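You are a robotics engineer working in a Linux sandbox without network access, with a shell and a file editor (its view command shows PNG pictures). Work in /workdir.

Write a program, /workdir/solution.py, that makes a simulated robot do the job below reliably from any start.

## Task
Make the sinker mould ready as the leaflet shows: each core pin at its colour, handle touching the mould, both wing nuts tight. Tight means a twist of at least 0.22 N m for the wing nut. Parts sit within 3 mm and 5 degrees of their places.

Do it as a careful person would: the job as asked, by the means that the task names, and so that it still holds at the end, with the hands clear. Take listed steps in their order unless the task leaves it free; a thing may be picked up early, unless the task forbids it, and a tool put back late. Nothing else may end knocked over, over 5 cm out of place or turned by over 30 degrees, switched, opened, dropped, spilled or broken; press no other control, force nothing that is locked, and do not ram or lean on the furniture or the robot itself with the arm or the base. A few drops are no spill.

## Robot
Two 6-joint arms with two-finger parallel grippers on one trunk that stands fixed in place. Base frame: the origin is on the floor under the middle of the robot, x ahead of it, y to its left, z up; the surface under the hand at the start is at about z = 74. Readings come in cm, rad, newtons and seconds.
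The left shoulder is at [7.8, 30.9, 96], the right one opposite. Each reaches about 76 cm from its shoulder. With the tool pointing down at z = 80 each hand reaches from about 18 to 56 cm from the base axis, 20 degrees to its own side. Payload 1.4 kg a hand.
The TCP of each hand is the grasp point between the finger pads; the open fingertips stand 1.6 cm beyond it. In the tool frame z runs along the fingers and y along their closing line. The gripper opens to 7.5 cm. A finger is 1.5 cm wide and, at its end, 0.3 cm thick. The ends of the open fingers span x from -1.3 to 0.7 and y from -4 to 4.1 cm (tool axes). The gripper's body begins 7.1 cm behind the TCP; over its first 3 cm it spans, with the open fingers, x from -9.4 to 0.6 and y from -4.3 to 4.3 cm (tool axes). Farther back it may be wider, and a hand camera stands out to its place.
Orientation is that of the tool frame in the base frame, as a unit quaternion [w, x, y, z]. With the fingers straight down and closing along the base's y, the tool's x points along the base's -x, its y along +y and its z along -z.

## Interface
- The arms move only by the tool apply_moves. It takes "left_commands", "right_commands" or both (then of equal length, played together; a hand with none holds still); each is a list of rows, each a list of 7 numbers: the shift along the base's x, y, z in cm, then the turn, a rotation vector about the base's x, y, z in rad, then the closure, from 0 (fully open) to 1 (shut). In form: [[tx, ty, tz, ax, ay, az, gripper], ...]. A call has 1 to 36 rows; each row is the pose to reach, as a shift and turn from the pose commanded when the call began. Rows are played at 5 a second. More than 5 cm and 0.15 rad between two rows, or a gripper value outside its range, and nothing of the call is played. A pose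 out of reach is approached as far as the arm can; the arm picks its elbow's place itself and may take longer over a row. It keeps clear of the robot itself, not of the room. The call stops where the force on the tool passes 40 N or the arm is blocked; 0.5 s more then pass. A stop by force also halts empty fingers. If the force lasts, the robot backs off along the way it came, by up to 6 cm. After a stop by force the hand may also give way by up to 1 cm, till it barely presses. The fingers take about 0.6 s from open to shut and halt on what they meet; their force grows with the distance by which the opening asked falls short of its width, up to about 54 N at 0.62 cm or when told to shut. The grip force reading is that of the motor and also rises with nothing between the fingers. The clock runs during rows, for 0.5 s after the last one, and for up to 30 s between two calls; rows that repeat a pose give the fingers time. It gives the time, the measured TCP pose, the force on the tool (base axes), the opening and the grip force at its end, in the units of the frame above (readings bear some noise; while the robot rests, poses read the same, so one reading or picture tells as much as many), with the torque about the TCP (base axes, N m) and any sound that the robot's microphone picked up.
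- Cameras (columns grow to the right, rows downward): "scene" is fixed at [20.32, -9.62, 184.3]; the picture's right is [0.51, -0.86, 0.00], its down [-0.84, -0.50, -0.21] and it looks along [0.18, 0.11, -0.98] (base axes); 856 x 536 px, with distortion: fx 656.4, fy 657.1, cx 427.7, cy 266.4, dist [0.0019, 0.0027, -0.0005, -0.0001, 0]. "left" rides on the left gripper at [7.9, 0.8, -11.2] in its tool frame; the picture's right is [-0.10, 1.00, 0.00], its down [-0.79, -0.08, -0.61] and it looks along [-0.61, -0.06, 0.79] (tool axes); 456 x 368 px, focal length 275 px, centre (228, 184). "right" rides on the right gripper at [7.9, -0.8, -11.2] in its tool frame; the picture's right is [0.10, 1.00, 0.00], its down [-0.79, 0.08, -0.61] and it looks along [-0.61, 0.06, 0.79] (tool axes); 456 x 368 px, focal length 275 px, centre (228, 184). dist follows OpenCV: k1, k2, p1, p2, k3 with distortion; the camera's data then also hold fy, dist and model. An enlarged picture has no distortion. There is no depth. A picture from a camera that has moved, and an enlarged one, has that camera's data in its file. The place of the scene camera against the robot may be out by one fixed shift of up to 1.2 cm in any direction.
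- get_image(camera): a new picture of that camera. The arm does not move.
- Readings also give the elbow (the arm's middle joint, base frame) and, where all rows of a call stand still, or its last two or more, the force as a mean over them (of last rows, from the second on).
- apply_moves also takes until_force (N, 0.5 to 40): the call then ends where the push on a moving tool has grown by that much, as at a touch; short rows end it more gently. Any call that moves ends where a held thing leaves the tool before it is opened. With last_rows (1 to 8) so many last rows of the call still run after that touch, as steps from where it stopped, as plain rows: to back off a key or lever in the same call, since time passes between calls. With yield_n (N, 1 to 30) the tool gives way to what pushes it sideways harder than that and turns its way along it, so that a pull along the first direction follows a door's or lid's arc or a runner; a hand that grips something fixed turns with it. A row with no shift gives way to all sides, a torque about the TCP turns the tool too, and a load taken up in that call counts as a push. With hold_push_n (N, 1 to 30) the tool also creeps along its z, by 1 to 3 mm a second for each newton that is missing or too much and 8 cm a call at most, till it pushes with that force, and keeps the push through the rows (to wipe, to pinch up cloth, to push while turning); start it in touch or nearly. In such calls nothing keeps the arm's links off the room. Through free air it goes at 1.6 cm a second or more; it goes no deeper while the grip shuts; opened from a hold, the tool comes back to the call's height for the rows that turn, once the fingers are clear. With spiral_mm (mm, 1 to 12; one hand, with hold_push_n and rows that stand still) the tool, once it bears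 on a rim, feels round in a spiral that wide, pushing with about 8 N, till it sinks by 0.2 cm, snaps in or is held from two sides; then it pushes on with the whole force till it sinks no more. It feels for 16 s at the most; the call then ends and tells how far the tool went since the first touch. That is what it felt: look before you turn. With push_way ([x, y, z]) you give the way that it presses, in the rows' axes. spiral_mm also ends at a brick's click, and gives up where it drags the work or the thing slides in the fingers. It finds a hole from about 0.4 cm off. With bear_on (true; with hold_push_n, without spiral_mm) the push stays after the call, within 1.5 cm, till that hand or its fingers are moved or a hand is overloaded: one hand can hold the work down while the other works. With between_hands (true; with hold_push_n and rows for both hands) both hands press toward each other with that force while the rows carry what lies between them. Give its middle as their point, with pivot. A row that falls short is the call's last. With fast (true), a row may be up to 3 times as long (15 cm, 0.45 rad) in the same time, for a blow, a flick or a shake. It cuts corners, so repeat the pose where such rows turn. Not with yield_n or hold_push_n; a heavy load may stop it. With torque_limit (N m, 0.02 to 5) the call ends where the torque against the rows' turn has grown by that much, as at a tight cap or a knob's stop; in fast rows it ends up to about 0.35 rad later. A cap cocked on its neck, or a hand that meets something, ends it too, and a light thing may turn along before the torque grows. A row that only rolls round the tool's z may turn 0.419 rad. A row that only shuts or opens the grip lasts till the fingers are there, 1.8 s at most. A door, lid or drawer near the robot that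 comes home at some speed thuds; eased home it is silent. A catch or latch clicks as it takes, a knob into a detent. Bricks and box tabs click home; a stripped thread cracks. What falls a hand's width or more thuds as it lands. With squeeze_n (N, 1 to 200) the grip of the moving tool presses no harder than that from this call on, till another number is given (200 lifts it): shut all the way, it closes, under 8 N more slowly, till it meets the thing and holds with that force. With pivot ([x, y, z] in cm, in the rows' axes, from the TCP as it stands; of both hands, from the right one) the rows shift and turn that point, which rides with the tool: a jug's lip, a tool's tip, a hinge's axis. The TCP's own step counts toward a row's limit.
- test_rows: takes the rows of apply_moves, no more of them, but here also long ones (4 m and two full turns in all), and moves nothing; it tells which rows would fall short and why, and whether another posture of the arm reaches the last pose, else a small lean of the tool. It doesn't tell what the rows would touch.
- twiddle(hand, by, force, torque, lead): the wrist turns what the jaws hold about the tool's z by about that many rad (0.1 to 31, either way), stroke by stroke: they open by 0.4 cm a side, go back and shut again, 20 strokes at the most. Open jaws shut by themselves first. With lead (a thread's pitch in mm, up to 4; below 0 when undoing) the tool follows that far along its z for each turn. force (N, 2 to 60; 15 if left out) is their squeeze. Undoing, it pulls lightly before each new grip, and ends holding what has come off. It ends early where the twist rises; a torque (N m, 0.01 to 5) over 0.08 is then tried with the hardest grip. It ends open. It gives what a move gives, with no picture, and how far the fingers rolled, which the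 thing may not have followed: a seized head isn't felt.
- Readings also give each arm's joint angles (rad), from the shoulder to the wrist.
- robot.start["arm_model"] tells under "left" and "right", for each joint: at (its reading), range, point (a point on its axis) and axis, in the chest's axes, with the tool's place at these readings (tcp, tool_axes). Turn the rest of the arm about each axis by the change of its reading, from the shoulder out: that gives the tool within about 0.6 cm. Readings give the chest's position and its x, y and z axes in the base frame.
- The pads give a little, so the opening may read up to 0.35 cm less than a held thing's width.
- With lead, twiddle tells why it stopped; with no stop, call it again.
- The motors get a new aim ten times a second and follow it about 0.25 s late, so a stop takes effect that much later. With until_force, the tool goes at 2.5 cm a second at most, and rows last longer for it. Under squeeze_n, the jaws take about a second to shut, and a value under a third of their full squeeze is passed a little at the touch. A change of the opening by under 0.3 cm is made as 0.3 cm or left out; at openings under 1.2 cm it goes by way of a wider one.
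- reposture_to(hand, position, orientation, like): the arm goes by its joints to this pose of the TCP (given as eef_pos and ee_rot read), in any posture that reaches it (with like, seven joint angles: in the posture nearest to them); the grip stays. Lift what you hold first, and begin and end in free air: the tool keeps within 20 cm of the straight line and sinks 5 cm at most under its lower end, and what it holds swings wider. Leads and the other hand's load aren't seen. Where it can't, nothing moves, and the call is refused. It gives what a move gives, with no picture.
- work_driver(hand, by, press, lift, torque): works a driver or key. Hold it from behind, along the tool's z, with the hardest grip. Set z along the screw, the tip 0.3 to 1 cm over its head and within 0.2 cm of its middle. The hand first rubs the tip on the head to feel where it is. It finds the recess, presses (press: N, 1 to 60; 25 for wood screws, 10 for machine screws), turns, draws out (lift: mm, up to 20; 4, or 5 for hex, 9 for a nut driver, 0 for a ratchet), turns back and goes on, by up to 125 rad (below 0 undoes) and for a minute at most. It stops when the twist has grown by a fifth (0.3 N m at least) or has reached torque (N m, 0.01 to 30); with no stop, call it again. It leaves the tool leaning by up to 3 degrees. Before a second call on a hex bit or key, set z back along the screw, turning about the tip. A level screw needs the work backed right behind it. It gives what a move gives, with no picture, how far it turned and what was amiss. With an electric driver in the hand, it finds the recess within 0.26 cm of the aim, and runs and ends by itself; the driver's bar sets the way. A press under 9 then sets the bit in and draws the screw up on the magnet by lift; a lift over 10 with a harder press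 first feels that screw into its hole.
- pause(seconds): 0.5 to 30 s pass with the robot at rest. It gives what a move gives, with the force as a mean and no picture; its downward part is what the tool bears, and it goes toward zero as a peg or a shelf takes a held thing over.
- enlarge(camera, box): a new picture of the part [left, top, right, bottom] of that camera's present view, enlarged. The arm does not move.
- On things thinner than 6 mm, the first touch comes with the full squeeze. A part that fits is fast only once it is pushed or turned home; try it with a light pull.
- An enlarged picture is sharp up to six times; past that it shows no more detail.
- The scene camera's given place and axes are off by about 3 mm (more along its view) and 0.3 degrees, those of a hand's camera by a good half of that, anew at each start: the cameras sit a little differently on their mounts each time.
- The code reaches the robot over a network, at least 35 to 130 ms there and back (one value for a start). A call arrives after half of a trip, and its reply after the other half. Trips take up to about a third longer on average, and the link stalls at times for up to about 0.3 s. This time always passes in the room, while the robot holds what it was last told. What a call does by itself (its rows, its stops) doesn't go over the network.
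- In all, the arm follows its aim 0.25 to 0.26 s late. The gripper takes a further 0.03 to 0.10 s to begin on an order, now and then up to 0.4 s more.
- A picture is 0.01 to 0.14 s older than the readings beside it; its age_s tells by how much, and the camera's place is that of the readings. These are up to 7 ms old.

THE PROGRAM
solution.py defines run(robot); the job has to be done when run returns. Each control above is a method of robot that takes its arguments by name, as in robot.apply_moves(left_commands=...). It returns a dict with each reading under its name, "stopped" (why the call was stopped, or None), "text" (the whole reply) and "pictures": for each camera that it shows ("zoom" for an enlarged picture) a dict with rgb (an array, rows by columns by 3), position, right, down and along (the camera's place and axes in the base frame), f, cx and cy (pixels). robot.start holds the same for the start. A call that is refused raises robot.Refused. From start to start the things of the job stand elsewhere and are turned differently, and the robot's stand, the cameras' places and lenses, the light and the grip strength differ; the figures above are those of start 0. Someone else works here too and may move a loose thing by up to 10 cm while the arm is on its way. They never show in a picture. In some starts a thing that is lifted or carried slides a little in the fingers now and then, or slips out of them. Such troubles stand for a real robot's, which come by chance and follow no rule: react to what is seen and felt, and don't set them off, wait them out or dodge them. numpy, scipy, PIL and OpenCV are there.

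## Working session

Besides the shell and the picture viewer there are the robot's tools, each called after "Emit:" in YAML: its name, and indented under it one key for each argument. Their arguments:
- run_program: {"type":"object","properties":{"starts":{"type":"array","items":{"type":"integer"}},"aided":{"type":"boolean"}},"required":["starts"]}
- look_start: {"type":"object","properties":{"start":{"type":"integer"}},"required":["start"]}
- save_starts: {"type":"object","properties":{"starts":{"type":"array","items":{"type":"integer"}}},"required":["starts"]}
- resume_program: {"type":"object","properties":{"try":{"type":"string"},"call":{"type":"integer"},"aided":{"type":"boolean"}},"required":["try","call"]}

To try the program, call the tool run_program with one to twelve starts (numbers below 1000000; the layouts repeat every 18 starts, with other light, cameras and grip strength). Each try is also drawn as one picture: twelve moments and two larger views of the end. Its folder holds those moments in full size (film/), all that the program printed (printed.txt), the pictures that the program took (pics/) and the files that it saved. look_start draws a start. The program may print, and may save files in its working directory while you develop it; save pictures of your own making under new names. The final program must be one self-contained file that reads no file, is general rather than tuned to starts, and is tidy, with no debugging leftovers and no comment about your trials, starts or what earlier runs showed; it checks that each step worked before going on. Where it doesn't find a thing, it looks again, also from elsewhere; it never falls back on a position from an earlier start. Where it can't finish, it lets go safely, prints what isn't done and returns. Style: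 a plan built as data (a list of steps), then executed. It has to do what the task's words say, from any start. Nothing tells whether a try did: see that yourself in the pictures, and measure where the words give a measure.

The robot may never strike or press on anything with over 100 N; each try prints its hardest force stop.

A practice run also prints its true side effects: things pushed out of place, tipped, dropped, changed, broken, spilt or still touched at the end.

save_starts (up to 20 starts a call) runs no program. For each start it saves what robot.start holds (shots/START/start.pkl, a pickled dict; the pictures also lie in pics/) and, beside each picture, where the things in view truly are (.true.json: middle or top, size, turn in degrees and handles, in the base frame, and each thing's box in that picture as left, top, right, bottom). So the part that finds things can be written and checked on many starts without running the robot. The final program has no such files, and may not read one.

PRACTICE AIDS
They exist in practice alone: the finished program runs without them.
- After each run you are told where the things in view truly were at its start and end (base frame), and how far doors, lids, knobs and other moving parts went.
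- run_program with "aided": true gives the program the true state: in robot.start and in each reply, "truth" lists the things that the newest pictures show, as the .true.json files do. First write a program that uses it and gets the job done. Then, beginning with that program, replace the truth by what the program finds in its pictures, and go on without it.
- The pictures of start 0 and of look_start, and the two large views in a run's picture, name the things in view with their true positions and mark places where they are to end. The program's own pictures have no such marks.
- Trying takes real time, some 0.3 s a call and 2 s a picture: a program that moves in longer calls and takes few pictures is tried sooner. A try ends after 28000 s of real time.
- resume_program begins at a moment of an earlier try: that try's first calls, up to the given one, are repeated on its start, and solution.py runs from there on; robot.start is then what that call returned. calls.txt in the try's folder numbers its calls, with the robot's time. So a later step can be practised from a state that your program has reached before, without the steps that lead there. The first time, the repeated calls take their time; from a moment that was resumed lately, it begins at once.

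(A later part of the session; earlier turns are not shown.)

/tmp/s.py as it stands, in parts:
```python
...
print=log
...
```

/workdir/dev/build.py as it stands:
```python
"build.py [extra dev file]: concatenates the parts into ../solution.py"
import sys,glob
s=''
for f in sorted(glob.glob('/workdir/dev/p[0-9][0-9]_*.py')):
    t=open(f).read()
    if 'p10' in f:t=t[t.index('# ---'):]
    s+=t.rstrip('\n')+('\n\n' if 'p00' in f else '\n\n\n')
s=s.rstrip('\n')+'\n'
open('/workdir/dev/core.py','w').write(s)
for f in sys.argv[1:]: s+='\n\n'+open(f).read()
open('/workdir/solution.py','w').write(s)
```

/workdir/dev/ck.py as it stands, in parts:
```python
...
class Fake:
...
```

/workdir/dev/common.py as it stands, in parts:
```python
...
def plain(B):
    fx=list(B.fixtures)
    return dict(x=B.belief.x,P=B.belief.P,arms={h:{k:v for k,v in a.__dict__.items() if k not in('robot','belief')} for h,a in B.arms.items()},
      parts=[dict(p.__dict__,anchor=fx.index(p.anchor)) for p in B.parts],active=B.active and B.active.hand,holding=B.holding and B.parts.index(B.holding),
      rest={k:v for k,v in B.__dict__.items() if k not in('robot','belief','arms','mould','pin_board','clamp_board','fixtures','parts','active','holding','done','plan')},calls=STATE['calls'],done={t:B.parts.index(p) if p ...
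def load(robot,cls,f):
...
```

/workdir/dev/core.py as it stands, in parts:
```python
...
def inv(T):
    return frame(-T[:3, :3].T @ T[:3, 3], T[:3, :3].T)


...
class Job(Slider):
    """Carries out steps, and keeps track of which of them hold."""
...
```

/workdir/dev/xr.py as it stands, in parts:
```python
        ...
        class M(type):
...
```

```bash
cd /workdir/dev; grep -H "left the tool" ../runs/*/log.txt | grep "X pick\|X engage\|top on" | grep -i "top on" | cut -c1-140 | tail; cat > t45.py <<'EOF'
"slant of the hand at each grip of the top, from the pictures' cameras"
import glob,json,os,sys,numpy as np
def axes(d,hand):
    C=np.array([d['right'],d['down'],d['along']]).T;s=1 if hand=='right' else -1
    L=np.array([[0.10*s,1,0],[-.79,.08*s,-.61],[-.61,.06*s,.79]]).T
    R=C@np.linalg.inv(L);p=np.array(d['position'])-R@[7.9,-.8*s,-11.2];return R,p
for d in sorted(glob.glob('/workdir/runs/06[34]_*')):
    P=sorted((f for f in glob.glob(d+'/pics/*_right.png.json')+glob.glob(d+'/pics/*_right.json') if '/000_' not in f),key=lambda f:int(os.path.basename(f).split('_')[0]))
    out=[]
    for f in P:
        R,p=axes(json.load(open(f)),'right')
        if p[2]<79.5 and p[1]<-20 and p[0]>48 and abs(R[0,1])>.7: out.append((int(os.path.basename(f).split('_')[0]),p.round(0).tolist(),round(np.degrees(np.arcsin(R[2,1]))),round(np.degrees(np.arcsin(R[2,0])))))
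    print(d[-3:],out[:7:2])
EOF
python t45.py | cut -c1-220
```

```text
../runs/027_start15/log.txt:[625 392s] top on the mould: stopped in row 4 (right hand): the held thing left the tool; the commanded pose is 
../runs/027_start2/log.txt:[684 412s] top on the mould: stopped in row 5 (right hand): the held thing left the tool; the commanded pose is n
../runs/027_start8/log.txt:[708 498s] top on the mould: stopped in row 9 (left hand): the held thing left the tool; the commanded pose is no
../runs/030_start8/log.txt:[692 439s] top on the mould: stopped in row 10 (right hand): the held thing left the tool; the commanded pose is 
../runs/048_start152/log.txt:[733 817s] top on the mould: the held thing left the tool
../runs/048_start152/log.txt:[803 974s] top on the mould: stopped in row 8 (right hand): the held thing left the tool; the commanded pose is
../runs/048_start154/log.txt:[735 839s] top on the mould: the held thing left the tool
216 [(698, [52.0, -37.0, 78.0], -2, 0)]
217 [(730, [58.0, -26.0, 78.0], -8, -16)]
218 [(671, [54.0, -36.0, 79.0], 1, -13)]
219 [(696, [58.0, -38.0, 78.0], -8, 3)]
220 [(727, [58.0, -40.0, 78.0], -9, 2)]
221 [(716, [55.0, -36.0, 79.0], 0, 0)]
222 [(708, [59.0, -32.0, 78.0], -14, 0), (923, [54.0, -38.0, 77.0], -1, -30)]
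223 [(716, [61.0, -33.0, 78.0], -13, -1)]
224 [(707, [56.0, -28.0, 79.0], 0, -1), (951, [52.0, -47.0, 78.0], -1, -7), (960, [52.0, -47.0, 79.0], -2, -8)]
225 [(700, [55.0, -34.0, 78.0], 1, 1)]
226 [(674, [57.0, -36.0, 78.0], -9, 1)]
227 [(696, [52.0, -36.0, 78.0], 4, 1)]
228 [(712, [60.0, -34.0, 79.0], -16, -2)]
229 [(900, [61.0, -40.0, 78.0], -8, 12), (1073, [55.0, -33.0, 78.0], -1, -8)]
230 [(662, [56.0, -36.0, 78.0], -8, 1), (939, [50.0, -51.0, 77.0], -2, -8)]
231 [(731, [63.0, -29.0, 79.0], -16, -8)]
232 [(666, [55.0, -35.0, 78.0], -8, -8)]
233 [(636, [53.0, -27.0, 79.0], -15, -16)]
404 [(700, [56.0, -28.0, 78.0], 0, -1), (795, [56.0, -28.0, 78.0], -14, -8), (1072, [52.0, -47.0, 76.0], -1, -7)]
409 [(831, [61.0, -40.0, 78.0], -9, 14)]
413 [(664, [53.0, -27.0, 79.0], -15, -16)]
417 [(618, [59.0, -38.0, 78.0], -9, 4)]
421 [(693, [61.0, -34.0, 78.0], -13, -2)]
428 [(823, [56.0, -36.0, 78.0], 0, -7), (1072, [50.0, -51.0, 77.0], -1, -8)]
```

```bash
cd /workdir/dev; cat >> xr.py <<'EOF'
_cf=Job.check_fixtures
def check_fixtures(s,F):
    if sys._getframe(1).f_code.co_name=='look_over':log('LOOKOVER unseen',[f.name for f in s.active.seen])
    return _cf(s,F)
Job.check_fixtures=check_fixtures
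EOF
python build.py xr.py; ./r t43.py | tail -1; cat S; cat L
```

```text
[80. 57.  0.  0.]
#!/usr/bin/env python
"S run: one line a step, with the troubles"
import sys,glob,re
for d in sorted(glob.glob(f'/workdir/runs/{sys.argv[1]}*')):
    out=[];last=None;cnt={}
    def flush():
        if cnt:out.append('('+','.join(f'{k}{v}' for k,v in cnt.items())+')');cnt.clear()
    for l in open(d+'/log.txt'):
        m=re.match(r'\[(\d+) (\d+)s\] (.*)',l)
        if not m:
            if 'Error' in l:out.append('\n  '+l.strip())
            continue
        n,t,x=m.groups()
        x=re.sub(r'stops so far: \d+, the hardest at \d+ N( / )?','',x)
        if re.match(r'  ! \w+ *$',x):continue
        if 'out of reach' in x:cnt['oor']=cnt.get('oor',0)+1;continue
        if x.startswith('CHECKPOINT'):
            flush();w=x.split()[2:] or ["dd","dd"];out.append(f"{n}:{w[-1] if 'groove' in x else w[0][0]+w[1][0]+('T' if 'tight' in x else '')}")
        elif x.startswith('< '):
            k=x.split()[1]
            if k in('touched','set_down','press','regrip','take_hold','drag','check_fixtures','put_aside'):cnt[k[:5]]=cnt.get(k[:5],0)+1
        elif x.startswith('recognise'):cnt['rec']=cnt.get('rec',0)+1
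        elif x.startswith('SURPRISE'):cnt['SURP']=cnt.get('SURP',0)+1
        elif x.startswith('  !'):
            if 'torque' in x:cnt['tq']=cnt.get('tq',0)+1
            else:flush();out.append(f'\n  {n} {x[4:110]}\n  ')
        elif not x.startswith(('  ','>','X ')):flush();out.append(f'\n  {n} {x[:140]}\n  ')
    flush();print('==',d.split('/')[-1],f'{n} calls {t}s\n  '+re.sub(r'\n\s*\n','\n',' '.join(out)).rstrip()[:2200])
#!/bin/bash
# L run-number [from-call] [to-call] [filter]: condensed log
f=$(ls -d /workdir/runs/$1 /workdir/runs/$1* 2>/dev/null | head -1)/log.txt
awk -v a=${2:-0} -v b=${3:-99999} '{if(match($0,/^\[[0-9]+/))n=substr($0,2,RLENGTH-1)+0; if(n>=a&&n<=b)print}' $f | grep -v -E "stops so far: [0-9]+, the hardest at [0-9]+ N *$" | grep -v -E "${4:-  (fix|sight)|> pick}" | cut -c1-${W:-190} | head -${N:-70}
```

Emit:
run_program:
  starts: [517,519,516,512,510,535,537,511,505,507,530,521]
  aided: false

```text
start 517: the program ran to its end; ended at 177 s after 111 calls; force stops 0; side effects: none; picture: runs/065_start517/film.png
truly, at the start (base frame, cm): sinker mould middle [61.6, -11.3, 77.1], turned -88.0 degrees; blue core pin middle [59.8, 21.9, 76.8], turned -89.0 degrees; red core pin middle [59.7, 25.5, 76.8], turned -89.0 degrees; yellow core pin middle [59.6, 29.1, 76.8], turned -89.0 degrees; red core pin middle [60.0, 11.1, 76.8], turned -89.0 degrees; blue core pin middle [59.8, 18.3, 76.8], turned -89.0 degrees; yellow core pin middle [59.9, 14.7, 76.8], turned -89.0 degrees; brass dowel middle [68.2, 24.3, 76.6], turned 91.0 degrees; brass dowel middle [47.3, 14.0, 75.4], turned -101.0 degrees; mould top middle [65.7, -42.8, 76.9], turned -91.0 degrees; thick washer middle [56.9, -32.6, 76.1], turned 89.0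 degrees; thick washer middle [56.8, -37.6, 76.1], turned 89.0 degrees; wing nut middle [48.8, -41.7, 75.0], turned -166.0 degrees; wing nut middle [52.8, -55.3, 76.2], turned -88.0 degrees; clamp board middle [61.2, -42.7, 75.2], turned -91.0 degrees
truly, at the end (base frame, cm): sinker mould middle [61.6, -11.3, 77.1], turned -88.0 degrees; blue core pin middle [59.8, 21.9, 76.8], turned -89.0 degrees; red core pin middle [59.7, 25.5, 76.8], turned -89.0 degrees; yellow core pin middle [59.6, 29.1, 76.8], turned -89.0 degrees; red core pin middle [60.0, 11.1, 76.8], turned -89.0 degrees; blue core pin middle [59.8, 18.3, 76.8], turned -89.0 degrees; yellow core pin middle [59.9, 14.7, 76.8], turned -89.0 degrees; brass dowel middle [68.2, 24.3, 76.6], turned 91.0 degrees; brass dowel middle [47.3, 14.0, 75.4], turned -101.0 degrees; mould top middle [65.7, -42.8, 76.9], turned -91.0 degrees; wing nut middle [48.8, -41.7, 75.0], turned -166.0 degrees; wing nut middle [52.8, -55.3, 76.2], turned -88.0 degrees; clamp board middle [61.2, -42.7, 75.2], turned -91.0 degrees
~~~~~~~~~~^^^^^^
  File "solution.py", line 2673, in uncover
    if not s.holding:save(s,'before '+step.title)
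                     ~~~~^^^^^^^^^^^^^^^^^^^^^^^^
  File "<string>", line 25, in save
_pickle.PicklingError: Can't pickle <class '<run_path>.Fixture'>: import of module '<run_path>' failed

calls 111 real 161 s cpu 28

start 519: the program ran to its end; ended at 179 s after 111 calls; force stops 0; side effects: none; picture: runs/065_start519/film.png
truly, at the start (base frame, cm): sinker mould middle [55.1, 1.3, 77.1], turned -92.0 degrees; blue core pin middle [54.6, 34.9, 76.8], turned -113.0 degrees; red core pin middle [56.0, 38.2, 76.8], turned -113.0 degrees; yellow core pin middle [57.4, 41.5, 76.8], turned -113.0 degrees; red core pin middle [50.3, 24.9, 76.8], turned -113.0 degrees; blue core pin middle [53.2, 31.6, 76.8], turned -113.0 degrees; yellow core pin middle [51.8, 28.3, 76.8], turned -113.0 degrees; brass dowel middle [63.3, 33.6, 76.6], turned 67.0 degrees; brass dowel middle [41.1, 14.3, 75.4], turned -88.0 degrees; mould top middle [63.5, -28.5, 76.9], turned -89.0 degrees; thick washer middle [54.3, -18.7, 76.1], turned 91.0 degrees; thick washer middle [54.4, -23.7, 76.1], turned 91.0 degrees; wing nut middle [47.9, -26.3, 74.9], turned 81.0 degrees; wing nut middle [51.7, -47.7, 75.0], turned 60.0 degrees; pin board middle [55.1, 32.7, 75.5], turned -113.0 degrees; clamp board middle [59.0, -28.6, 75.2], turned -89.0 degrees
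truly, at the end (base frame, cm): sinker mould middle [55.1, 1.3, 77.1], turned -92.0 degrees; blue core pin middle [54.6, 34.9, 76.8], turned -113.0 degrees; red core pin middle [56.0, 38.2, 76.8], turned -113.0 degrees; yellow core pin middle [57.4, 41.5, 76.8], turned -113.0 degrees; red core pin middle [50.3, 24.9, 76.8], turned -113.0 degrees; blue core pin middle [53.2, 31.6, 76.8], turned -113.0 degrees; yellow core pin middle [51.8, 28.3, 76.8], turned -113.0 degrees; brass dowel middle [63.3, 33.6, 76.6], turned 67.0 degrees; brass dowel middle [41.1, 14.3, 75.4], turned -88.0 degrees; mould top middle [63.5, -28.5, 76.9], turned -89.0 degrees; thick washer middle [54.3, -18.7, 76.1], turned 91.0 degrees; thick washer middle [54.4, -23.7, 76.1], turned 91.0 degrees; wing nut middle [47.9, -26.3, 74.9], turned 81.0 degrees; wing nut middle [51.7, -47.7, 75.0], turned 60.0 degrees; clamp board middle [59.0, -28.6, 75.2], turned -89.0 degrees; pin board middle [55.1, 32.7, 75.5], turned -113.0 degrees
~~~~~~~~~~^^^^^^
  File "solution.py", line 2673, in uncover
    if not s.holding:save(s,'before '+step.title)
                     ~~~~^^^^^^^^^^^^^^^^^^^^^^^^
  File "<string>", line 25, in save
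_pickle.PicklingError: Can't pickle <class '<run_path>.Fixture'>: import of module '<run_path>' failed

calls 111 real 166 s cpu 28

start 516: the program ran to its end; ended at 186 s after 119 calls; force stops 0; side effects: none; picture: runs/065_start516/film.png
truly, at the start (base frame, cm): sinker mould middle [55.6, -0.5, 77.1], turned -90.0 degrees; blue core pin middle [55.9, 33.2, 76.8], turned -86.0 degrees; red core pin middle [55.7, 36.8, 76.8], turned -86.0 degrees; yellow core pin middle [55.4, 40.4, 76.8], turned -86.0 degrees; red core pin middle [56.7, 22.4, 76.8], turned -86.0 degrees; blue core pin middle [56.2, 29.6, 76.8], turned -86.0 degrees; yellow core pin middle [56.4, 26.0, 76.8], turned -86.0 degrees; brass dowel middle [64.3, 36.0, 76.6], turned 94.0 degrees; brass dowel middle [65.5, -5.5, 75.4], turned 73.0 degrees; mould top middle [60.1, -34.2, 76.9], turned -86.0 degrees; thick washer middle [50.4, -24.8, 76.1], turned 94.0 degrees; thick washer middle [50.8, -29.8, 76.1], turned 94.0 degrees; wing nut middle [45.9, -36.3, 75.3], turned 19.0 degrees; wing nut middle [51.9, -39.6, 76.2], turned 70.0 degrees; pin board middle [57.4, 31.5, 75.5], turned -86.0 degrees; clamp board middle [55.6, -34.5, 75.2], turned -86.0 degrees
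truly, at the end (base frame, cm): sinker mould middle [55.6, -0.5, 77.1], turned -90.0 degrees; blue core pin middle [55.9, 33.2, 76.8], turned -86.0 degrees; red core pin middle [55.7, 36.8, 76.8], turned -86.0 degrees; yellow core pin middle [55.4, 40.4, 76.8], turned -86.0 degrees; red core pin middle [56.7, 22.4, 76.8], turned -86.0 degrees; blue core pin middle [56.2, 29.6, 76.8], turned -86.0 degrees; yellow core pin middle [56.4, 26.0, 76.8], turned -86.0 degrees; brass dowel middle [64.3, 36.0, 76.6], turned 94.0 degrees; brass dowel middle [65.5, -5.5, 75.4], turned 73.0 degrees; mould top middle [60.1, -34.2, 76.9], turned -86.0 degrees; thick washer middle [50.4, -24.8, 76.1], turned 94.0 degrees; thick washer middle [50.8, -29.8, 76.1], turned 94.0 degrees; wing nut middle [45.9, -36.3, 75.3], turned 19.0 degrees; wing nut middle [51.9, -39.6, 76.2], turned 70.0 degrees; clamp board middle [55.6, -34.5, 75.2], turned -86.0 degrees; pin board middle [57.4, 31.5, 75.5], turned -86.0 degrees
~~~~~~~~~~^^^^^^
  File "solution.py", line 2673, in uncover
    if not s.holding:save(s,'before '+step.title)
                     ~~~~^^^^^^^^^^^^^^^^^^^^^^^^
  File "<string>", line 25, in save
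_pickle.PicklingError: Can't pickle <class '<run_path>.Fixture'>: import of module '<run_path>' failed

calls 119 real 169 s cpu 29

start 512: the program ran to its end; ended at 185 s after 119 calls; force stops 0; side effects: none; picture: runs/065_start512/film.png
truly, at the start (base frame, cm): sinker mould middle [54.5, 4.5, 77.1], turned -93.0 degrees; blue core pin middle [53.5, 39.1, 76.8], turned -88.0 degrees; red core pin middle [53.4, 42.7, 76.8], turned -88.0 degrees; yellow core pin middle [53.3, 46.3, 76.8], turned -88.0 degrees; red core pin middle [53.8, 28.3, 76.8], turned -88.0 degrees; blue core pin middle [53.6, 35.5, 76.8], turned -88.0 degrees; yellow core pin middle [53.7, 31.9, 76.8], turned -88.0 degrees; brass dowel middle [61.9, 41.6, 76.6], turned 92.0 degrees; mould top middle [56.1, -27.7, 76.9], turned -65.0 degrees; thick washer middle [43.7, -22.5, 76.1], turned 115.0 degrees; thick washer middle [45.9, -27.0, 76.1], turned 115.0 degrees; wing nut middle [47.5, -32.9, 76.2], turned -54.0 degrees; wing nut middle [52.3, -47.3, 74.8], turned -170.0 degrees; clamp board middle [52.1, -29.6, 75.2], turned -65.0 degrees; pin board middle [54.9, 37.4, 75.5], turned -88.0 degrees
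truly, at the end (base frame, cm): sinker mould middle [54.5, 4.5, 77.1], turned -93.0 degrees; blue core pin middle [53.5, 39.1, 76.8], turned -88.0 degrees; red core pin middle [53.4, 42.7, 76.8], turned -88.0 degrees; yellow core pin middle [53.3, 46.3, 76.8], turned -88.0 degrees; red core pin middle [53.8, 28.3, 76.8], turned -88.0 degrees; blue core pin middle [53.6, 35.5, 76.8], turned -88.0 degrees; yellow core pin middle [53.7, 31.9, 76.8], turned -88.0 degrees; brass dowel middle [61.9, 41.6, 76.6], turned 92.0 degrees; brass dowel middle [64.6, 9.2, 75.4], turned -52.0 degrees; mould top middle [56.1, -27.7, 76.9], turned -65.0 degrees; thick washer middle [43.7, -22.5, 76.1], turned 115.0 degrees; thick washer middle [45.9, -27.0, 76.1], turned 115.0 degrees; wing nut middle [52.3, -47.3, 74.8], turned -170.0 degrees; clamp board middle [52.1, -29.6, 75.2], turned -65.0 degrees; pin board middle [54.9, 37.4, 75.5], turned -88.0 degrees; green bulk line middle [92.0, -52.0, 77.7], turned -110.0 degrees
~~~~~~~~~~^^^^^^
  File "solution.py", line 2673, in uncover
    if not s.holding:save(s,'before '+step.title)
                     ~~~~^^^^^^^^^^^^^^^^^^^^^^^^
  File "<string>", line 25, in save
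_pickle.PicklingError: Can't pickle <class '<run_path>.Fixture'>: import of module '<run_path>' failed

calls 119 real 174 s cpu 28

start 510: the program ran to its end; ended at 168 s after 111 calls; force stops 0; side effects: none; picture: runs/065_start510/film.png
truly, at the start (base frame, cm): sinker mould middle [52.8, 0.0, 77.1], turned -89.0 degrees; blue core pin middle [55.4, 32.2, 76.8], turned -86.0 degrees; red core pin middle [55.1, 35.8, 76.8], turned -86.0 degrees; yellow core pin middle [54.9, 39.4, 76.8], turned -86.0 degrees; red core pin middle [56.0, 21.4, 76.8], turned -86.0 degrees; blue core pin middle [55.6, 28.6, 76.8], turned -86.0 degrees; yellow core pin middle [55.8, 25.0, 76.8], turned -86.0 degrees; brass dowel middle [63.7, 34.9, 76.6], turned 94.0 degrees; brass dowel middle [45.0, 42.7, 75.4], turned 4.0 degrees; mould top middle [59.7, -32.2, 76.9], turned -82.0 degrees; thick washer middle [49.4, -23.5, 76.1], turned 98.0 degrees; thick washer middle [50.1, -28.5, 76.1], turned 98.0 degrees; wing nut middle [44.8, -33.5, 75.0], turned 52.0 degrees; wing nut middle [53.9, -38.4, 76.2], turned 130.0 degrees; pin board middle [56.8, 30.5, 75.5], turned -86.0 degrees; clamp board middle [55.2, -32.8, 75.2], turned -82.0 degrees
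truly, at the end (base frame, cm): sinker mould middle [52.8, 0.0, 77.1], turned -89.0 degrees; blue core pin middle [55.4, 32.2, 76.8], turned -86.0 degrees; red core pin middle [55.1, 35.8, 76.8], turned -86.0 degrees; yellow core pin middle [54.9, 39.4, 76.8], turned -86.0 degrees; red core pin middle [56.0, 21.4, 76.8], turned -86.0 degrees; blue core pin middle [55.6, 28.6, 76.8], turned -86.0 degrees; yellow core pin middle [55.8, 25.0, 76.8], turned -86.0 degrees; brass dowel middle [63.7, 34.9, 76.6], turned 94.0 degrees; brass dowel middle [45.0, 42.7, 75.4], turned 4.0 degrees; mould top middle [59.7, -32.2, 76.9], turned -82.0 degrees; thick washer middle [49.4, -23.5, 76.1], turned 98.0 degrees; thick washer middle [50.1, -28.5, 76.1], turned 98.0 degrees; wing nut middle [44.8, -33.5, 75.0], turned 52.0 degrees; wing nut middle [53.9, -38.4, 76.2], turned 130.0 degrees; clamp board middle [55.2, -32.8, 75.2], turned -82.0 degrees; pin board middle [56.8, 30.5, 75.5], turned -86.0 degrees
~~~~~~~~~~^^^^^^
  File "solution.py", line 2673, in uncover
    if not s.holding:save(s,'before '+step.title)
                     ~~~~^^^^^^^^^^^^^^^^^^^^^^^^
  File "<string>", line 25, in save
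_pickle.PicklingError: Can't pickle <class '<run_path>.Fixture'>: import of module '<run_path>' failed

calls 111 real 159 s cpu 27

start 535: the program ran to its end; ended at 169 s after 111 calls; force stops 0; side effects: none; picture: runs/065_start535/film.png
truly, at the start (base frame, cm): sinker mould middle [61.6, -11.3, 77.1], turned -88.0 degrees; blue core pin middle [59.8, 21.9, 76.8], turned -89.0 degrees; red core pin middle [59.7, 25.5, 76.8], turned -89.0 degrees; yellow core pin middle [59.6, 29.1, 76.8], turned -89.0 degrees; red core pin middle [60.0, 11.1, 76.8], turned -89.0 degrees; blue core pin middle [59.8, 18.3, 76.8], turned -89.0 degrees; yellow core pin middle [59.9, 14.7, 76.8], turned -89.0 degrees; brass dowel middle [68.2, 24.3, 76.6], turned 91.0 degrees; brass dowel middle [47.3, 14.0, 75.4], turned -101.0 degrees; mould top middle [65.7, -42.8, 76.9], turned -91.0 degrees; thick washer middle [56.9, -32.6, 76.1], turned 89.0 degrees; thick washer middle [56.8, -37.6, 76.1], turned 89.0 degrees; wing nut middle [48.8, -41.7, 75.0], turned -166.0 degrees; wing nut middle [52.8, -55.3, 76.2], turned -88.0 degrees
truly, at the end (base frame, cm): sinker mould middle [61.6, -11.3, 77.1], turned -88.0 degrees; blue core pin middle [59.8, 21.9, 76.8], turned -89.0 degrees; red core pin middle [59.7, 25.5, 76.8], turned -89.0 degrees; yellow core pin middle [59.6, 29.1, 76.8], turned -89.0 degrees; red core pin middle [60.0, 11.1, 76.8], turned -89.0 degrees; blue core pin middle [59.8, 18.3, 76.8], turned -89.0 degrees; yellow core pin middle [59.9, 14.7, 76.8], turned -89.0 degrees; brass dowel middle [68.2, 24.3, 76.6], turned 91.0 degrees; brass dowel middle [47.3, 14.0, 75.4], turned -101.0 degrees; mould top middle [65.7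, -42.8, 76.9], turned -91.0 degrees; thick washer middle [56.9, -32.6, 76.1], turned 89.0 degrees; thick washer middle [56.8, -37.6, 76.1], turned 89.0 degrees; wing nut middle [48.8, -41.7, 75.0], turned -166.0 degrees; wing nut middle [52.8, -55.3, 76.2], turned -88.0 degrees; clamp board middle [61.2, -42.7, 75.2], turned -91.0 degrees
~~~~~~~~~~^^^^^^
  File "solution.py", line 2673, in uncover
    if not s.holding:save(s,'before '+step.title)
                     ~~~~^^^^^^^^^^^^^^^^^^^^^^^^
  File "<string>", line 25, in save
_pickle.PicklingError: Can't pickle <class '<run_path>.Fixture'>: import of module '<run_path>' failed

calls 111 real 165 s cpu 27

start 537: the program ran to its end; ended at 178 s after 111 calls; force stops 0; side effects: none; picture: runs/065_start537/film.png
truly, at the start (base frame, cm): sinker mould middle [55.1, 1.2, 77.1], turned -92.0 degrees; blue core pin middle [54.6, 34.9, 76.8], turned -113.0 degrees; red core pin middle [56.0, 38.2, 76.8], turned -113.0 degrees; yellow core pin middle [57.4, 41.5, 76.8], turned -113.0 degrees; red core pin middle [50.4, 24.9, 76.8], turned -113.0 degrees; blue core pin middle [53.2, 31.5, 76.8], turned -113.0 degrees; yellow core pin middle [51.8, 28.2, 76.8], turned -113.0 degrees; brass dowel middle [63.3, 33.6, 76.6], turned 67.0 degrees; brass dowel middle [41.1, 14.3, 75.4], turned -88.0 degrees; mould top middle [63.5, -28.5, 76.9], turned -89.0 degrees; thick washer middle [54.3, -18.7, 76.1], turned 91.0 degrees; thick washer middle [54.4, -23.7, 76.1], turned 91.0 degrees; wing nut middle [47.9, -26.3, 74.9], turned 81.0 degrees; wing nut middle [51.7, -47.7, 75.0], turned 60.0 degrees; pin board middle [55.1, 32.7, 75.5], turned -113.0 degrees; clamp board middle [59.0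, -28.6, 75.2], turned -89.0 degrees
truly, at the end (base frame, cm): sinker mould middle [55.1, 1.2, 77.1], turned -92.0 degrees; blue core pin middle [54.6, 34.9, 76.8], turned -113.0 degrees; red core pin middle [56.0, 38.2, 76.8], turned -113.0 degrees; yellow core pin middle [57.4, 41.5, 76.8], turned -113.0 degrees; red core pin middle [50.4, 24.9, 76.8], turned -113.0 degrees; blue core pin middle [53.2, 31.5, 76.8], turned -113.0 degrees; yellow core pin middle [51.8, 28.2, 76.8], turned -113.0 degrees; brass dowel middle [63.3, 33.6, 76.6], turned 67.0 degrees; brass dowel middle [41.1, 14.3, 75.4], turned -88.0 degrees; mould top middle [63.5, -28.5, 76.9], turned -89.0 degrees; thick washer middle [54.3, -18.7, 76.1], turned 91.0 degrees; thick washer middle [54.4, -23.7, 76.1], turned 91.0 degrees; wing nut middle [47.9, -26.3, 74.9], turned 81.0 degrees; wing nut middle [51.7, -47.7, 75.0], turned 60.0 degrees; clamp board middle [59.0, -28.6, 75.2], turned -89.0 degrees; pin board middle [55.1, 32.7, 75.5], turned -113.0 degrees
~~~~~~~~~~^^^^^^
  File "solution.py", line 2673, in uncover
    if not s.holding:save(s,'before '+step.title)
                     ~~~~^^^^^^^^^^^^^^^^^^^^^^^^
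  File "<string>", line 25, in save
_pickle.PicklingError: Can't pickle <class '<run_path>.Fixture'>: import of module '<run_path>' failed

calls 111 real 168 s cpu 28

start 511: the program ran to its end; ended at 170 s after 111 calls; force stops 0; side effects: none; picture: runs/065_start511/film.png
truly, at the start (base frame, cm): sinker mould middle [49.8, -0.6, 77.1], turned -83.0 degrees; blue core pin middle [57.3, 35.3, 76.8], turned -94.0 degrees; red core pin middle [57.5, 38.9, 76.8], turned -94.0 degrees; yellow core pin middle [57.8, 42.5, 76.8], turned -94.0 degrees; red core pin middle [56.6, 24.6, 76.8], turned -94.0 degrees; blue core pin middle [57.1, 31.7, 76.8], turned -94.0 degrees; yellow core pin middle [56.8, 28.2, 76.8], turned -94.0 degrees; brass dowel middle [65.9, 36.9, 76.6], turned 86.0 degrees; brass dowel middle [62.4, 45.1, 76.6], turned -152.0 degrees; mould top middle [61.6, -33.3, 76.9], turned -86.0 degrees; thick washer middle [51.9, -23.9, 76.1], turned 94.0 degrees; thick washer middle [52.3, -28.9, 76.1], turned 94.0 degrees; wing nut middle [42.9, -33.9, 75.0], turned -44.0 degrees; wing nut middle [51.7, -41.3, 76.2], turned 143.0 degrees; clamp board middle [57.1, -33.6, 75.2], turned -86.0 degrees; pin board middle [58.5, 33.4, 75.5], turned -94.0 degrees
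truly, at the end (base frame, cm): sinker mould middle [49.8, -0.6, 77.1], turned -83.0 degrees; blue core pin middle [57.3, 35.3, 76.8], turned -94.0 degrees; red core pin middle [57.5, 38.9, 76.8], turned -94.0 degrees; yellow core pin middle [57.8, 42.5, 76.8], turned -94.0 degrees; red core pin middle [56.6, 24.6, 76.8], turned -94.0 degrees; blue core pin middle [57.1, 31.7, 76.8], turned -94.0 degrees; yellow core pin middle [56.8, 28.2, 76.8], turned -94.0 degrees; brass dowel middle [65.9, 36.9, 76.6], turned 86.0 degrees; brass dowel middle [62.4, 45.1, 76.6], turned -152.0 degrees; mould top middle [61.6, -33.3, 76.9], turned -86.0 degrees; thick washer middle [51.9, -23.9, 76.1], turned 94.0 degrees; thick washer middle [52.3, -28.9, 76.1], turned 94.0 degrees; wing nut middle [42.9, -33.9, 75.0], turned -44.0 degrees; wing nut middle [51.7, -41.3, 76.2], turned 143.0 degrees; clamp board middle [57.1, -33.6, 75.2], turned -86.0 degrees; pin board middle [58.5, 33.4, 75.5], turned -94.0 degrees
~~~~~~~~~~^^^^^^
  File "solution.py", line 2673, in uncover
    if not s.holding:save(s,'before '+step.title)
                     ~~~~^^^^^^^^^^^^^^^^^^^^^^^^
  File "<string>", line 25, in save
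_pickle.PicklingError: Can't pickle <class '<run_path>.Fixture'>: import of module '<run_path>' failed

calls 111 real 151 s cpu 27

start 505: the program ran to its end; ended at 185 s after 119 calls; force stops 0; side effects: none; picture: runs/065_start505/film.png
truly, at the start (base frame, cm): sinker mould middle [48.6, 6.0, 77.1], turned -89.0 degrees; blue core pin middle [50.8, 36.5, 76.8], turned -84.0 degrees; red core pin middle [50.4, 40.1, 76.8], turned -84.0 degrees; yellow core pin middle [50.1, 43.7, 76.8], turned -84.0 degrees; red core pin middle [51.9, 25.8, 76.8], turned -84.0 degrees; blue core pin middle [51.2, 32.9, 76.8], turned -84.0 degrees; yellow core pin middle [51.5, 29.4, 76.8], turned -84.0 degrees; brass dowel middle [59.0, 39.6, 76.6], turned 96.0 degrees; brass dowel middle [45.7, 52.2, 75.4], turned 143.0 degrees; mould top middle [58.4, -25.6, 76.9], turned -95.0 degrees; thick washer middle [50.3, -14.9, 76.1], turned 85.0 degrees; thick washer middle [49.8, -19.8, 76.1], turned 85.0 degrees; wing nut middle [36.2, -24.3, 75.0], turned -13.0 degrees; wing nut middle [46.3, -40.6, 74.8], turned -8.0 degrees; clamp board middle [53.9, -25.2, 75.2], turned -95.0 degrees; pin board middle [52.3, 34.9, 75.5], turned -84.0 degrees
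truly, at the end (base frame, cm): sinker mould middle [48.6, 6.0, 77.1], turned -89.0 degrees; blue core pin middle [50.8, 36.5, 76.8], turned -84.0 degrees; red core pin middle [50.4, 40.1, 76.8], turned -84.0 degrees; yellow core pin middle [50.1, 43.7, 76.8], turned -84.0 degrees; red core pin middle [51.9, 25.8, 76.8], turned -84.0 degrees; blue core pin middle [51.2, 32.9, 76.8], turned -84.0 degrees; yellow core pin middle [51.5, 29.4, 76.8], turned -84.0 degrees; brass dowel middle [59.0, 39.6, 76.6], turned 96.0 degrees; brass dowel middle [45.7, 52.2, 75.4], turned 143.0 degrees; mould top middle [58.4, -25.6, 76.9], turned -95.0 degrees; thick washer middle [49.8, -19.8, 76.1], turned 85.0 degrees; wing nut middle [36.2, -24.3, 75.0], turned -13.0 degrees; wing nut middle [46.3, -40.6, 74.8], turned -8.0 degrees; clamp board middle [53.9, -25.2, 75.2], turned -95.0 degrees; pin board middle [52.3, 34.9, 75.5], turned -84.0 degrees
~~~~~~~~~~^^^^^^
  File "solution.py", line 2673, in uncover
    if not s.holding:save(s,'before '+step.title)
                     ~~~~^^^^^^^^^^^^^^^^^^^^^^^^
  File "<string>", line 25, in save
_pickle.PicklingError: Can't pickle <class '<run_path>.Fixture'>: import of module '<run_path>' failed

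calls 119 real 168 s cpu 28

start 507: the program ran to its end; ended at 179 s after 119 calls; force stops 0; side effects: none; picture: runs/065_start507/film.png
truly, at the start (base frame, cm): sinker mould middle [44.0, -5.6, 77.1], turned -92.0 degrees; blue core pin middle [47.9, 30.2, 76.8], turned -95.0 degrees; red core pin middle [48.3, 33.8, 76.8], turned -95.0 degrees; yellow core pin middle [48.6, 37.4, 76.8], turned -95.0 degrees; red core pin middle [46.9, 19.5, 76.8], turned -95.0 degrees; blue core pin middle [47.6, 26.6, 76.8], turned -95.0 degrees; yellow core pin middle [47.3, 23.0, 76.8], turned -95.0 degrees; brass dowel middle [56.6, 31.6, 76.6], turned 85.0 degrees; brass dowel middle [60.7, 5.6, 75.4], turned 153.0 degrees; mould top middle [58.2, -38.5, 76.9], turned -99.0 degrees; thick washer middle [50.9, -27.2, 76.1], turned 81.0 degrees; thick washer middle [50.1, -32.1, 76.1], turned 81.0 degrees; wing nut middle [36.3, -36.3, 75.0], turned -153.0 degrees; wing nut middle [45.7, -51.4, 75.3], turned 81.0 degrees; pin board middle [49.1, 28.3, 75.5], turned -95.0 degrees; clamp board middle [53.7, -37.8, 75.2], turned -99.0 degrees
truly, at the end (base frame, cm): sinker mould middle [44.0, -5.6, 77.1], turned -92.0 degrees; blue core pin middle [47.9, 30.2, 76.8], turned -95.0 degrees; red core pin middle [48.3, 33.8, 76.8], turned -95.0 degrees; yellow core pin middle [48.6, 37.4, 76.8], turned -95.0 degrees; red core pin middle [46.9, 19.5, 76.8], turned -95.0 degrees; blue core pin middle [47.6, 26.6, 76.8], turned -95.0 degrees; yellow core pin middle [47.3, 23.0, 76.8], turned -95.0 degrees; brass dowel middle [56.6, 31.6, 76.6], turned 85.0 degrees; brass dowel middle [60.7, 5.6, 75.4], turned 153.0 degrees; mould top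 middle [58.2, -38.5, 76.9], turned -99.0 degrees; thick washer middle [50.9, -27.2, 76.1], turned 81.0 degrees; thick washer middle [50.1, -32.1, 76.1], turned 81.0 degrees; wing nut middle [36.3, -36.3, 75.0], turned -153.0 degrees; wing nut middle [45.7, -51.4, 75.3], turned 81.0 degrees; clamp board middle [53.7, -37.8, 75.2], turned -99.0 degrees; pin board middle [49.1, 28.3, 75.5], turned -95.0 degrees
~~~~~~~~~~^^^^^^
  File "solution.py", line 2673, in uncover
    if not s.holding:save(s,'before '+step.title)
                     ~~~~^^^^^^^^^^^^^^^^^^^^^^^^
  File "<string>", line 25, in save
_pickle.PicklingError: Can't pickle <class '<run_path>.Fixture'>: import of module '<run_path>' failed

calls 119 real 162 s cpu 28

start 530: the program ran to its end; ended at 191 s after 119 calls; force stops 0; side effects: none; picture: runs/065_start530/film.png
truly, at the start (base frame, cm): sinker mould middle [54.5, 4.5, 77.1], turned -93.0 degrees; blue core pin middle [53.5, 39.1, 76.8], turned -88.0 degrees; red core pin middle [53.4, 42.7, 76.8], turned -88.0 degrees; yellow core pin middle [53.3, 46.3, 76.8], turned -88.0 degrees; red core pin middle [53.8, 28.3, 76.8], turned -88.0 degrees; blue core pin middle [53.6, 35.5, 76.8], turned -88.0 degrees; yellow core pin middle [53.7, 31.9, 76.8], turned -88.0 degrees; brass dowel middle [61.9, 41.6, 76.6], turned 92.0 degrees; brass dowel middle [64.6, 9.2, 75.4], turned -52.0 degrees; mould top middle [56.1, -27.7, 76.9], turned -65.0 degrees; thick washer middle [43.7, -22.5, 76.1], turned 115.0 degrees; thick washer middle [45.9, -27.0, 76.1], turned 115.0 degrees; wing nut middle [47.5, -32.9, 76.2], turned -54.0 degrees; wing nut middle [52.3, -47.3, 74.8], turned -170.0 degrees; clamp board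 middle [52.1, -29.6, 75.2], turned -65.0 degrees; pin board middle [54.9, 37.4, 75.5], turned -88.0 degrees
truly, at the end (base frame, cm): sinker mould middle [54.5, 4.5, 77.1], turned -93.0 degrees; blue core pin middle [53.5, 39.1, 76.8], turned -88.0 degrees; red core pin middle [53.4, 42.7, 76.8], turned -88.0 degrees; yellow core pin middle [53.3, 46.3, 76.8], turned -88.0 degrees; red core pin middle [53.8, 28.3, 76.8], turned -88.0 degrees; blue core pin middle [53.6, 35.5, 76.8], turned -88.0 degrees; yellow core pin middle [53.7, 31.9, 76.8], turned -88.0 degrees; brass dowel middle [61.9, 41.6, 76.6], turned 92.0 degrees; brass dowel middle [64.6, 9.2, 75.4], turned -52.0 degrees; mould top middle [56.1, -27.7, 76.9], turned -65.0 degrees; thick washer middle [43.7, -22.5, 76.1], turned 115.0 degrees; thick washer middle [45.9, -27.0, 76.1], turned 115.0 degrees; wing nut middle [47.5, -32.9, 76.2], turned -54.0 degrees; wing nut middle [52.3, -47.3, 74.8], turned -170.0 degrees; clamp board middle [52.1, -29.6, 75.2], turned -65.0 degrees; pin board middle [54.9, 37.4, 75.5], turned -88.0 degrees
~~~~~~~~~~^^^^^^
  File "solution.py", line 2673, in uncover
    if not s.holding:save(s,'before '+step.title)
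                     ~~~~^^^^^^^^^^^^^^^^^^^^^^^^
  File "<string>", line 25, in save
_pickle.PicklingError: Can't pickle <class '<run_path>.Fixture'>: import of module '<run_path>' failed

calls 119 real 154 s cpu 27

start 521: the program ran to its end; ended at 173 s after 111 calls; force stops 0; side effects: none; picture: runs/065_start521/film.png
truly, at the start (base frame, cm): sinker mould middle [45.5, 6.1, 77.1], turned -92.0 degrees; blue core pin middle [49.9, 39.7, 76.8], turned -83.0 degrees; red core pin middle [49.5, 43.3, 76.8], turned -83.0 degrees; yellow core pin middle [49.0, 46.9, 76.8], turned -83.0 degrees; red core pin middle [51.3, 29.0, 76.8], turned -83.0 degrees; blue core pin middle [50.4, 36.2, 76.8], turned -83.0 degrees; yellow core pin middle [50.8, 32.6, 76.8], turned -83.0 degrees; brass dowel middle [58.1, 43.0, 76.6], turned 97.0 degrees; brass dowel middle [67.7, 31.2, 75.4], turned -142.0 degrees; mould top middle [53.6, -27.3, 76.9], turned -94.0 degrees; thick washer middle [45.4, -16.6, 76.1], turned 86.0 degrees; thick washer middle [45.0, -21.6, 76.1], turned 86.0 degrees; wing nut middle [39.1, -26.8, 75.0], turned 50.0 degrees; wing nut middle [38.1, -39.8, 74.9], turned -66.0 degrees; clamp board middle [49.1, -26.9, 75.2], turned -94.0 degrees; pin board middle [51.4, 38.1, 75.5], turned -83.0 degrees
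truly, at the end (base frame, cm): sinker mould middle [45.5, 6.1, 77.1], turned -92.0 degrees; blue core pin middle [49.9, 39.7, 76.8], turned -83.0 degrees; red core pin middle [49.5, 43.3, 76.8], turned -83.0 degrees; yellow core pin middle [49.0, 46.9, 76.8], turned -83.0 degrees; red core pin middle [51.3, 29.0, 76.8], turned -83.0 degrees; blue core pin middle [50.4, 36.2, 76.8], turned -83.0 degrees; yellow core pin middle [50.8, 32.6, 76.8], turned -83.0 degrees; brass dowel middle [58.1, 43.0, 76.6], turned 97.0 degrees; brass dowel middle [67.7, 31.2, 75.4], turned -142.0 degrees; mould top middle [53.6, -27.3, 76.9], turned -94.0 degrees; thick washer middle [45.4, -16.6, 76.1], turned 86.0 degrees; thick washer middle [45.0, -21.6, 76.1], turned 86.0 degrees; wing nut middle [39.1, -26.8, 75.0], turned 50.0 degrees; wing nut middle [38.1, -39.8, 74.9], turned -66.0 degrees; clamp board middle [49.1, -26.9, 75.2], turned -94.0 degrees; pin board middle [51.4, 38.1, 75.5], turned -83.0 degrees
~~~~~~~~~~^^^^^^
  File "solution.py", line 2673, in uncover
    if not s.holding:save(s,'before '+step.title)
                     ~~~~^^^^^^^^^^^^^^^^^^^^^^^^
  File "<string>", line 25, in save
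_pickle.PicklingError: Can't pickle <class '<run_path>.Fixture'>: import of module '<run_path>' failed

calls 111 real 160 s cpu 27
```

```bash
cd /workdir/dev; sed -n 1,52p common.py; cat ck.py | head -60
```

```text
import pickle,time,traceback
np.set_printoptions(precision=2,suppress=True,linewidth=170)
exec(open('/workdir/dev/dbg.py').read())
def stock(B,right=True):
    for a in B.arms.values(): a.resync();B.park(a)
    for h,F in(('right',(B.mould,B.clamp_board)),('left',(B.pin_board,))):
        a=B.arms[h];P=B.survey(a,SURVEY)
        for f in F:
            ok=B.locate(f,a,P);log(f.name,ok,f.T[:2,3],round(deg(yaw_of(f.T)),1));B.calibrate(a,f)
        if h=='right': B.labels=B.read_labels();B.stock_clamps()
        else: B.calibrate(a,B.mould);B.stock_pins()
    B.hunt('dowel',2,B.pin_board.T[:3,3]);B.hunt('nut',2,B.clamp_board.T[:3,3])
    for p in B.parts:log(p.name,p.middle().round(1),round(deg(tilt_of(p.T))),round(deg(yaw_of(p.T))))
class Pk(pickle.Pickler):
    def persistent_id(s,o):
        if o is STATE.get('robot'):return 'robot'
        return CONST.get(id(o))
def consts():
    c={'MOULD':MOULD,'PB':PIN_BOARD,'CB':CLAMP_BOARD}
    for k,v in KINDS.items():c['k'+k]=v;c['s'+k]=v.shape
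    return c
CONST={id(v):k for k,v in consts().items()}
def save(B,tag=''):
    STATE['robot']=B.robot;V=[(a,a.__dict__.pop('wide',0),a.__dict__.pop('views',0),a.__dict__.pop('reply')) for a in B.arms.values()]
    Pk(open(f"ck{STATE['calls']}.pkl",'wb')).dump((B.__dict__|{'arms':{h:a.__dict__ for h,a in B.arms.items()}},B.active and B.active.hand) if 0 else plain(B));log('CHECKPOINT',tag)
    for a,w,v,r in V:a.wide,a.views,a.reply=w,v,r
def plain(B):
    fx=list(B.fixtures)
    return dict(x=B.belief.x,P=B.belief.P,arms={h:{k:v for k,v in a.__dict__.items() if k not in('robot','belief')} for h,a in B.arms.items()},
      parts=[dict(p.__dict__,anchor=fx.index(p.anchor)) for p in B.parts],active=B.active and B.active.hand,holding=B.holding and B.parts.index(B.holding),
      rest={k:v for k,v in B.__dict__.items() if k not in('robot','belief','arms','mould','pin_board','clamp_board','fixtures','parts','active','holding','done','plan')},calls=STATE['calls'],done={t:B.parts.index(p) if p in B.parts else -1 for t,p in getattr(B,'done',{}).items()})
def load(robot,cls,f):
    class U(pickle.Unpickler):
        def persistent_load(s,k):return consts()[k]
    d=U(open(f,'rb')).load();st=robot.start;robot.start=pickle.load(open('/workdir/shots/0/start.pkl','rb'));B=cls(robot);robot.start=st
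    B.belief.x,B.belief.P=d['x'],d['P'];STATE['calls']=d['calls']
    for h,a in B.arms.items():a.__dict__.update(d['arms'][h]);a.failed=getattr(a,'failed',[])
    for f in B.fixtures:f.found=True
    for q in d['parts']:
        p=Part.__new__(Part);p.confirmed=False;p.__dict__.update(q);p.anchor=B.fixtures[q['anchor']];B.parts.append(p)
    B.active=B.arms.get(d['active']);B.holding=None if d['holding'] is None else B.parts[d['holding']];B.__dict__.update(d['rest']);B.done={t:B.parts[i] if i>=0 else B.mould for t,i in d.get('done',{}).items()}
    if 'origin' in B.__dict__:
        B.origins={f.name:f.T for f in B.fixtures}|{'mould':B.origin};B.leaflet=B.origin@frame((0,17,-3))
    if any(p.name=='top' and norm(gap(p.T,B.clamp_board.T@TOP_REST)[:3])>2 for p in B.parts):B.top_is_off()
    B.mould.closed=any(p.name=='top' for p in B.done.values())
    return B
def tru(name,B=None,near=None):
    "true centre in the true mould frame"
    if not STATE['truth0']:return ''
    tr=STATE['truth'];m=([t for t in tr if t['name']=='sinker mould'] or [STATE['mould']])[0];M=flat(*m['centre'][:2],77,rad(m['yaw']))@frame((0,2.1,0))
    return [(apply(inv(M),t['centre']).round(2).tolist(),t['tilt'],round(t['yaw']-m['yaw'])) for t in tr if name in t['name'] and norm(apply(inv(M),t['centre']))<16]
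def mv(m): return m and f'{m.arm.hand} cost {m.cost:.1f} lean {deg(tilt_of(m.pick@FLIP)):.0f} w {m.width:.1f} open {m.opening:.1f} rel {m.release:.1f} goal lean {deg(tilt_of(m.goal@inv(inv(m.pick)@m.part)@FLIP)) if 0 else 0}'
"ck.get(run,call) -> Job from a checkpoint, with the current core.py"
import glob,pickle,os,tempfile,__main__
os.chdir(tempfile.mkdtemp())
exec(open('/workdir/dev/core.py').read(),__main__.__dict__);exec(open('/workdir/dev/common.py').read(),__main__.__dict__)
class Fake:
    start=None
    class Refused(Exception):pass
def get(run,call):return __main__.load(Fake(),__main__.Job,glob.glob(f'/workdir/runs/{run}*')[0]+f'/ck{call}.pkl')
```

```bash
cd /workdir/dev; sed -i "s/if k not in('robot','belief')} for h,a in B.arms.items()},\$/if k not in('robot','belief','seen')} for h,a in B.arms.items()},/" common.py; grep -c "'seen'" common.py; python build.py xr.py; cat > t46.py <<'EOF'
import ck,pickle,io
import __main__ as M
R=ck.Fake();R.start=pickle.load(open('/workdir/shots/0/start.pkl','rb'));B=M.Job(R)
for a in B.arms.values():a.seen=[B.mould]
d=M.plain(B);import builtins;builtins.print([k for k in d['arms']['left']],list(d['rest']))
EOF
./r t46.py
```

```text
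1
['hand', 'offset', 'sag', 'local', 'mount', 'closure', 'payload', 'slack', 'threshold', 'drag', 'q', 'aim', 'wide', 'views', 'failed', 'width', 'load', 'force', 'torque', 'reply', 'lens'] ['held', 'last_seen', 'origins', 'leaflet', 'span', 'wobble']
```

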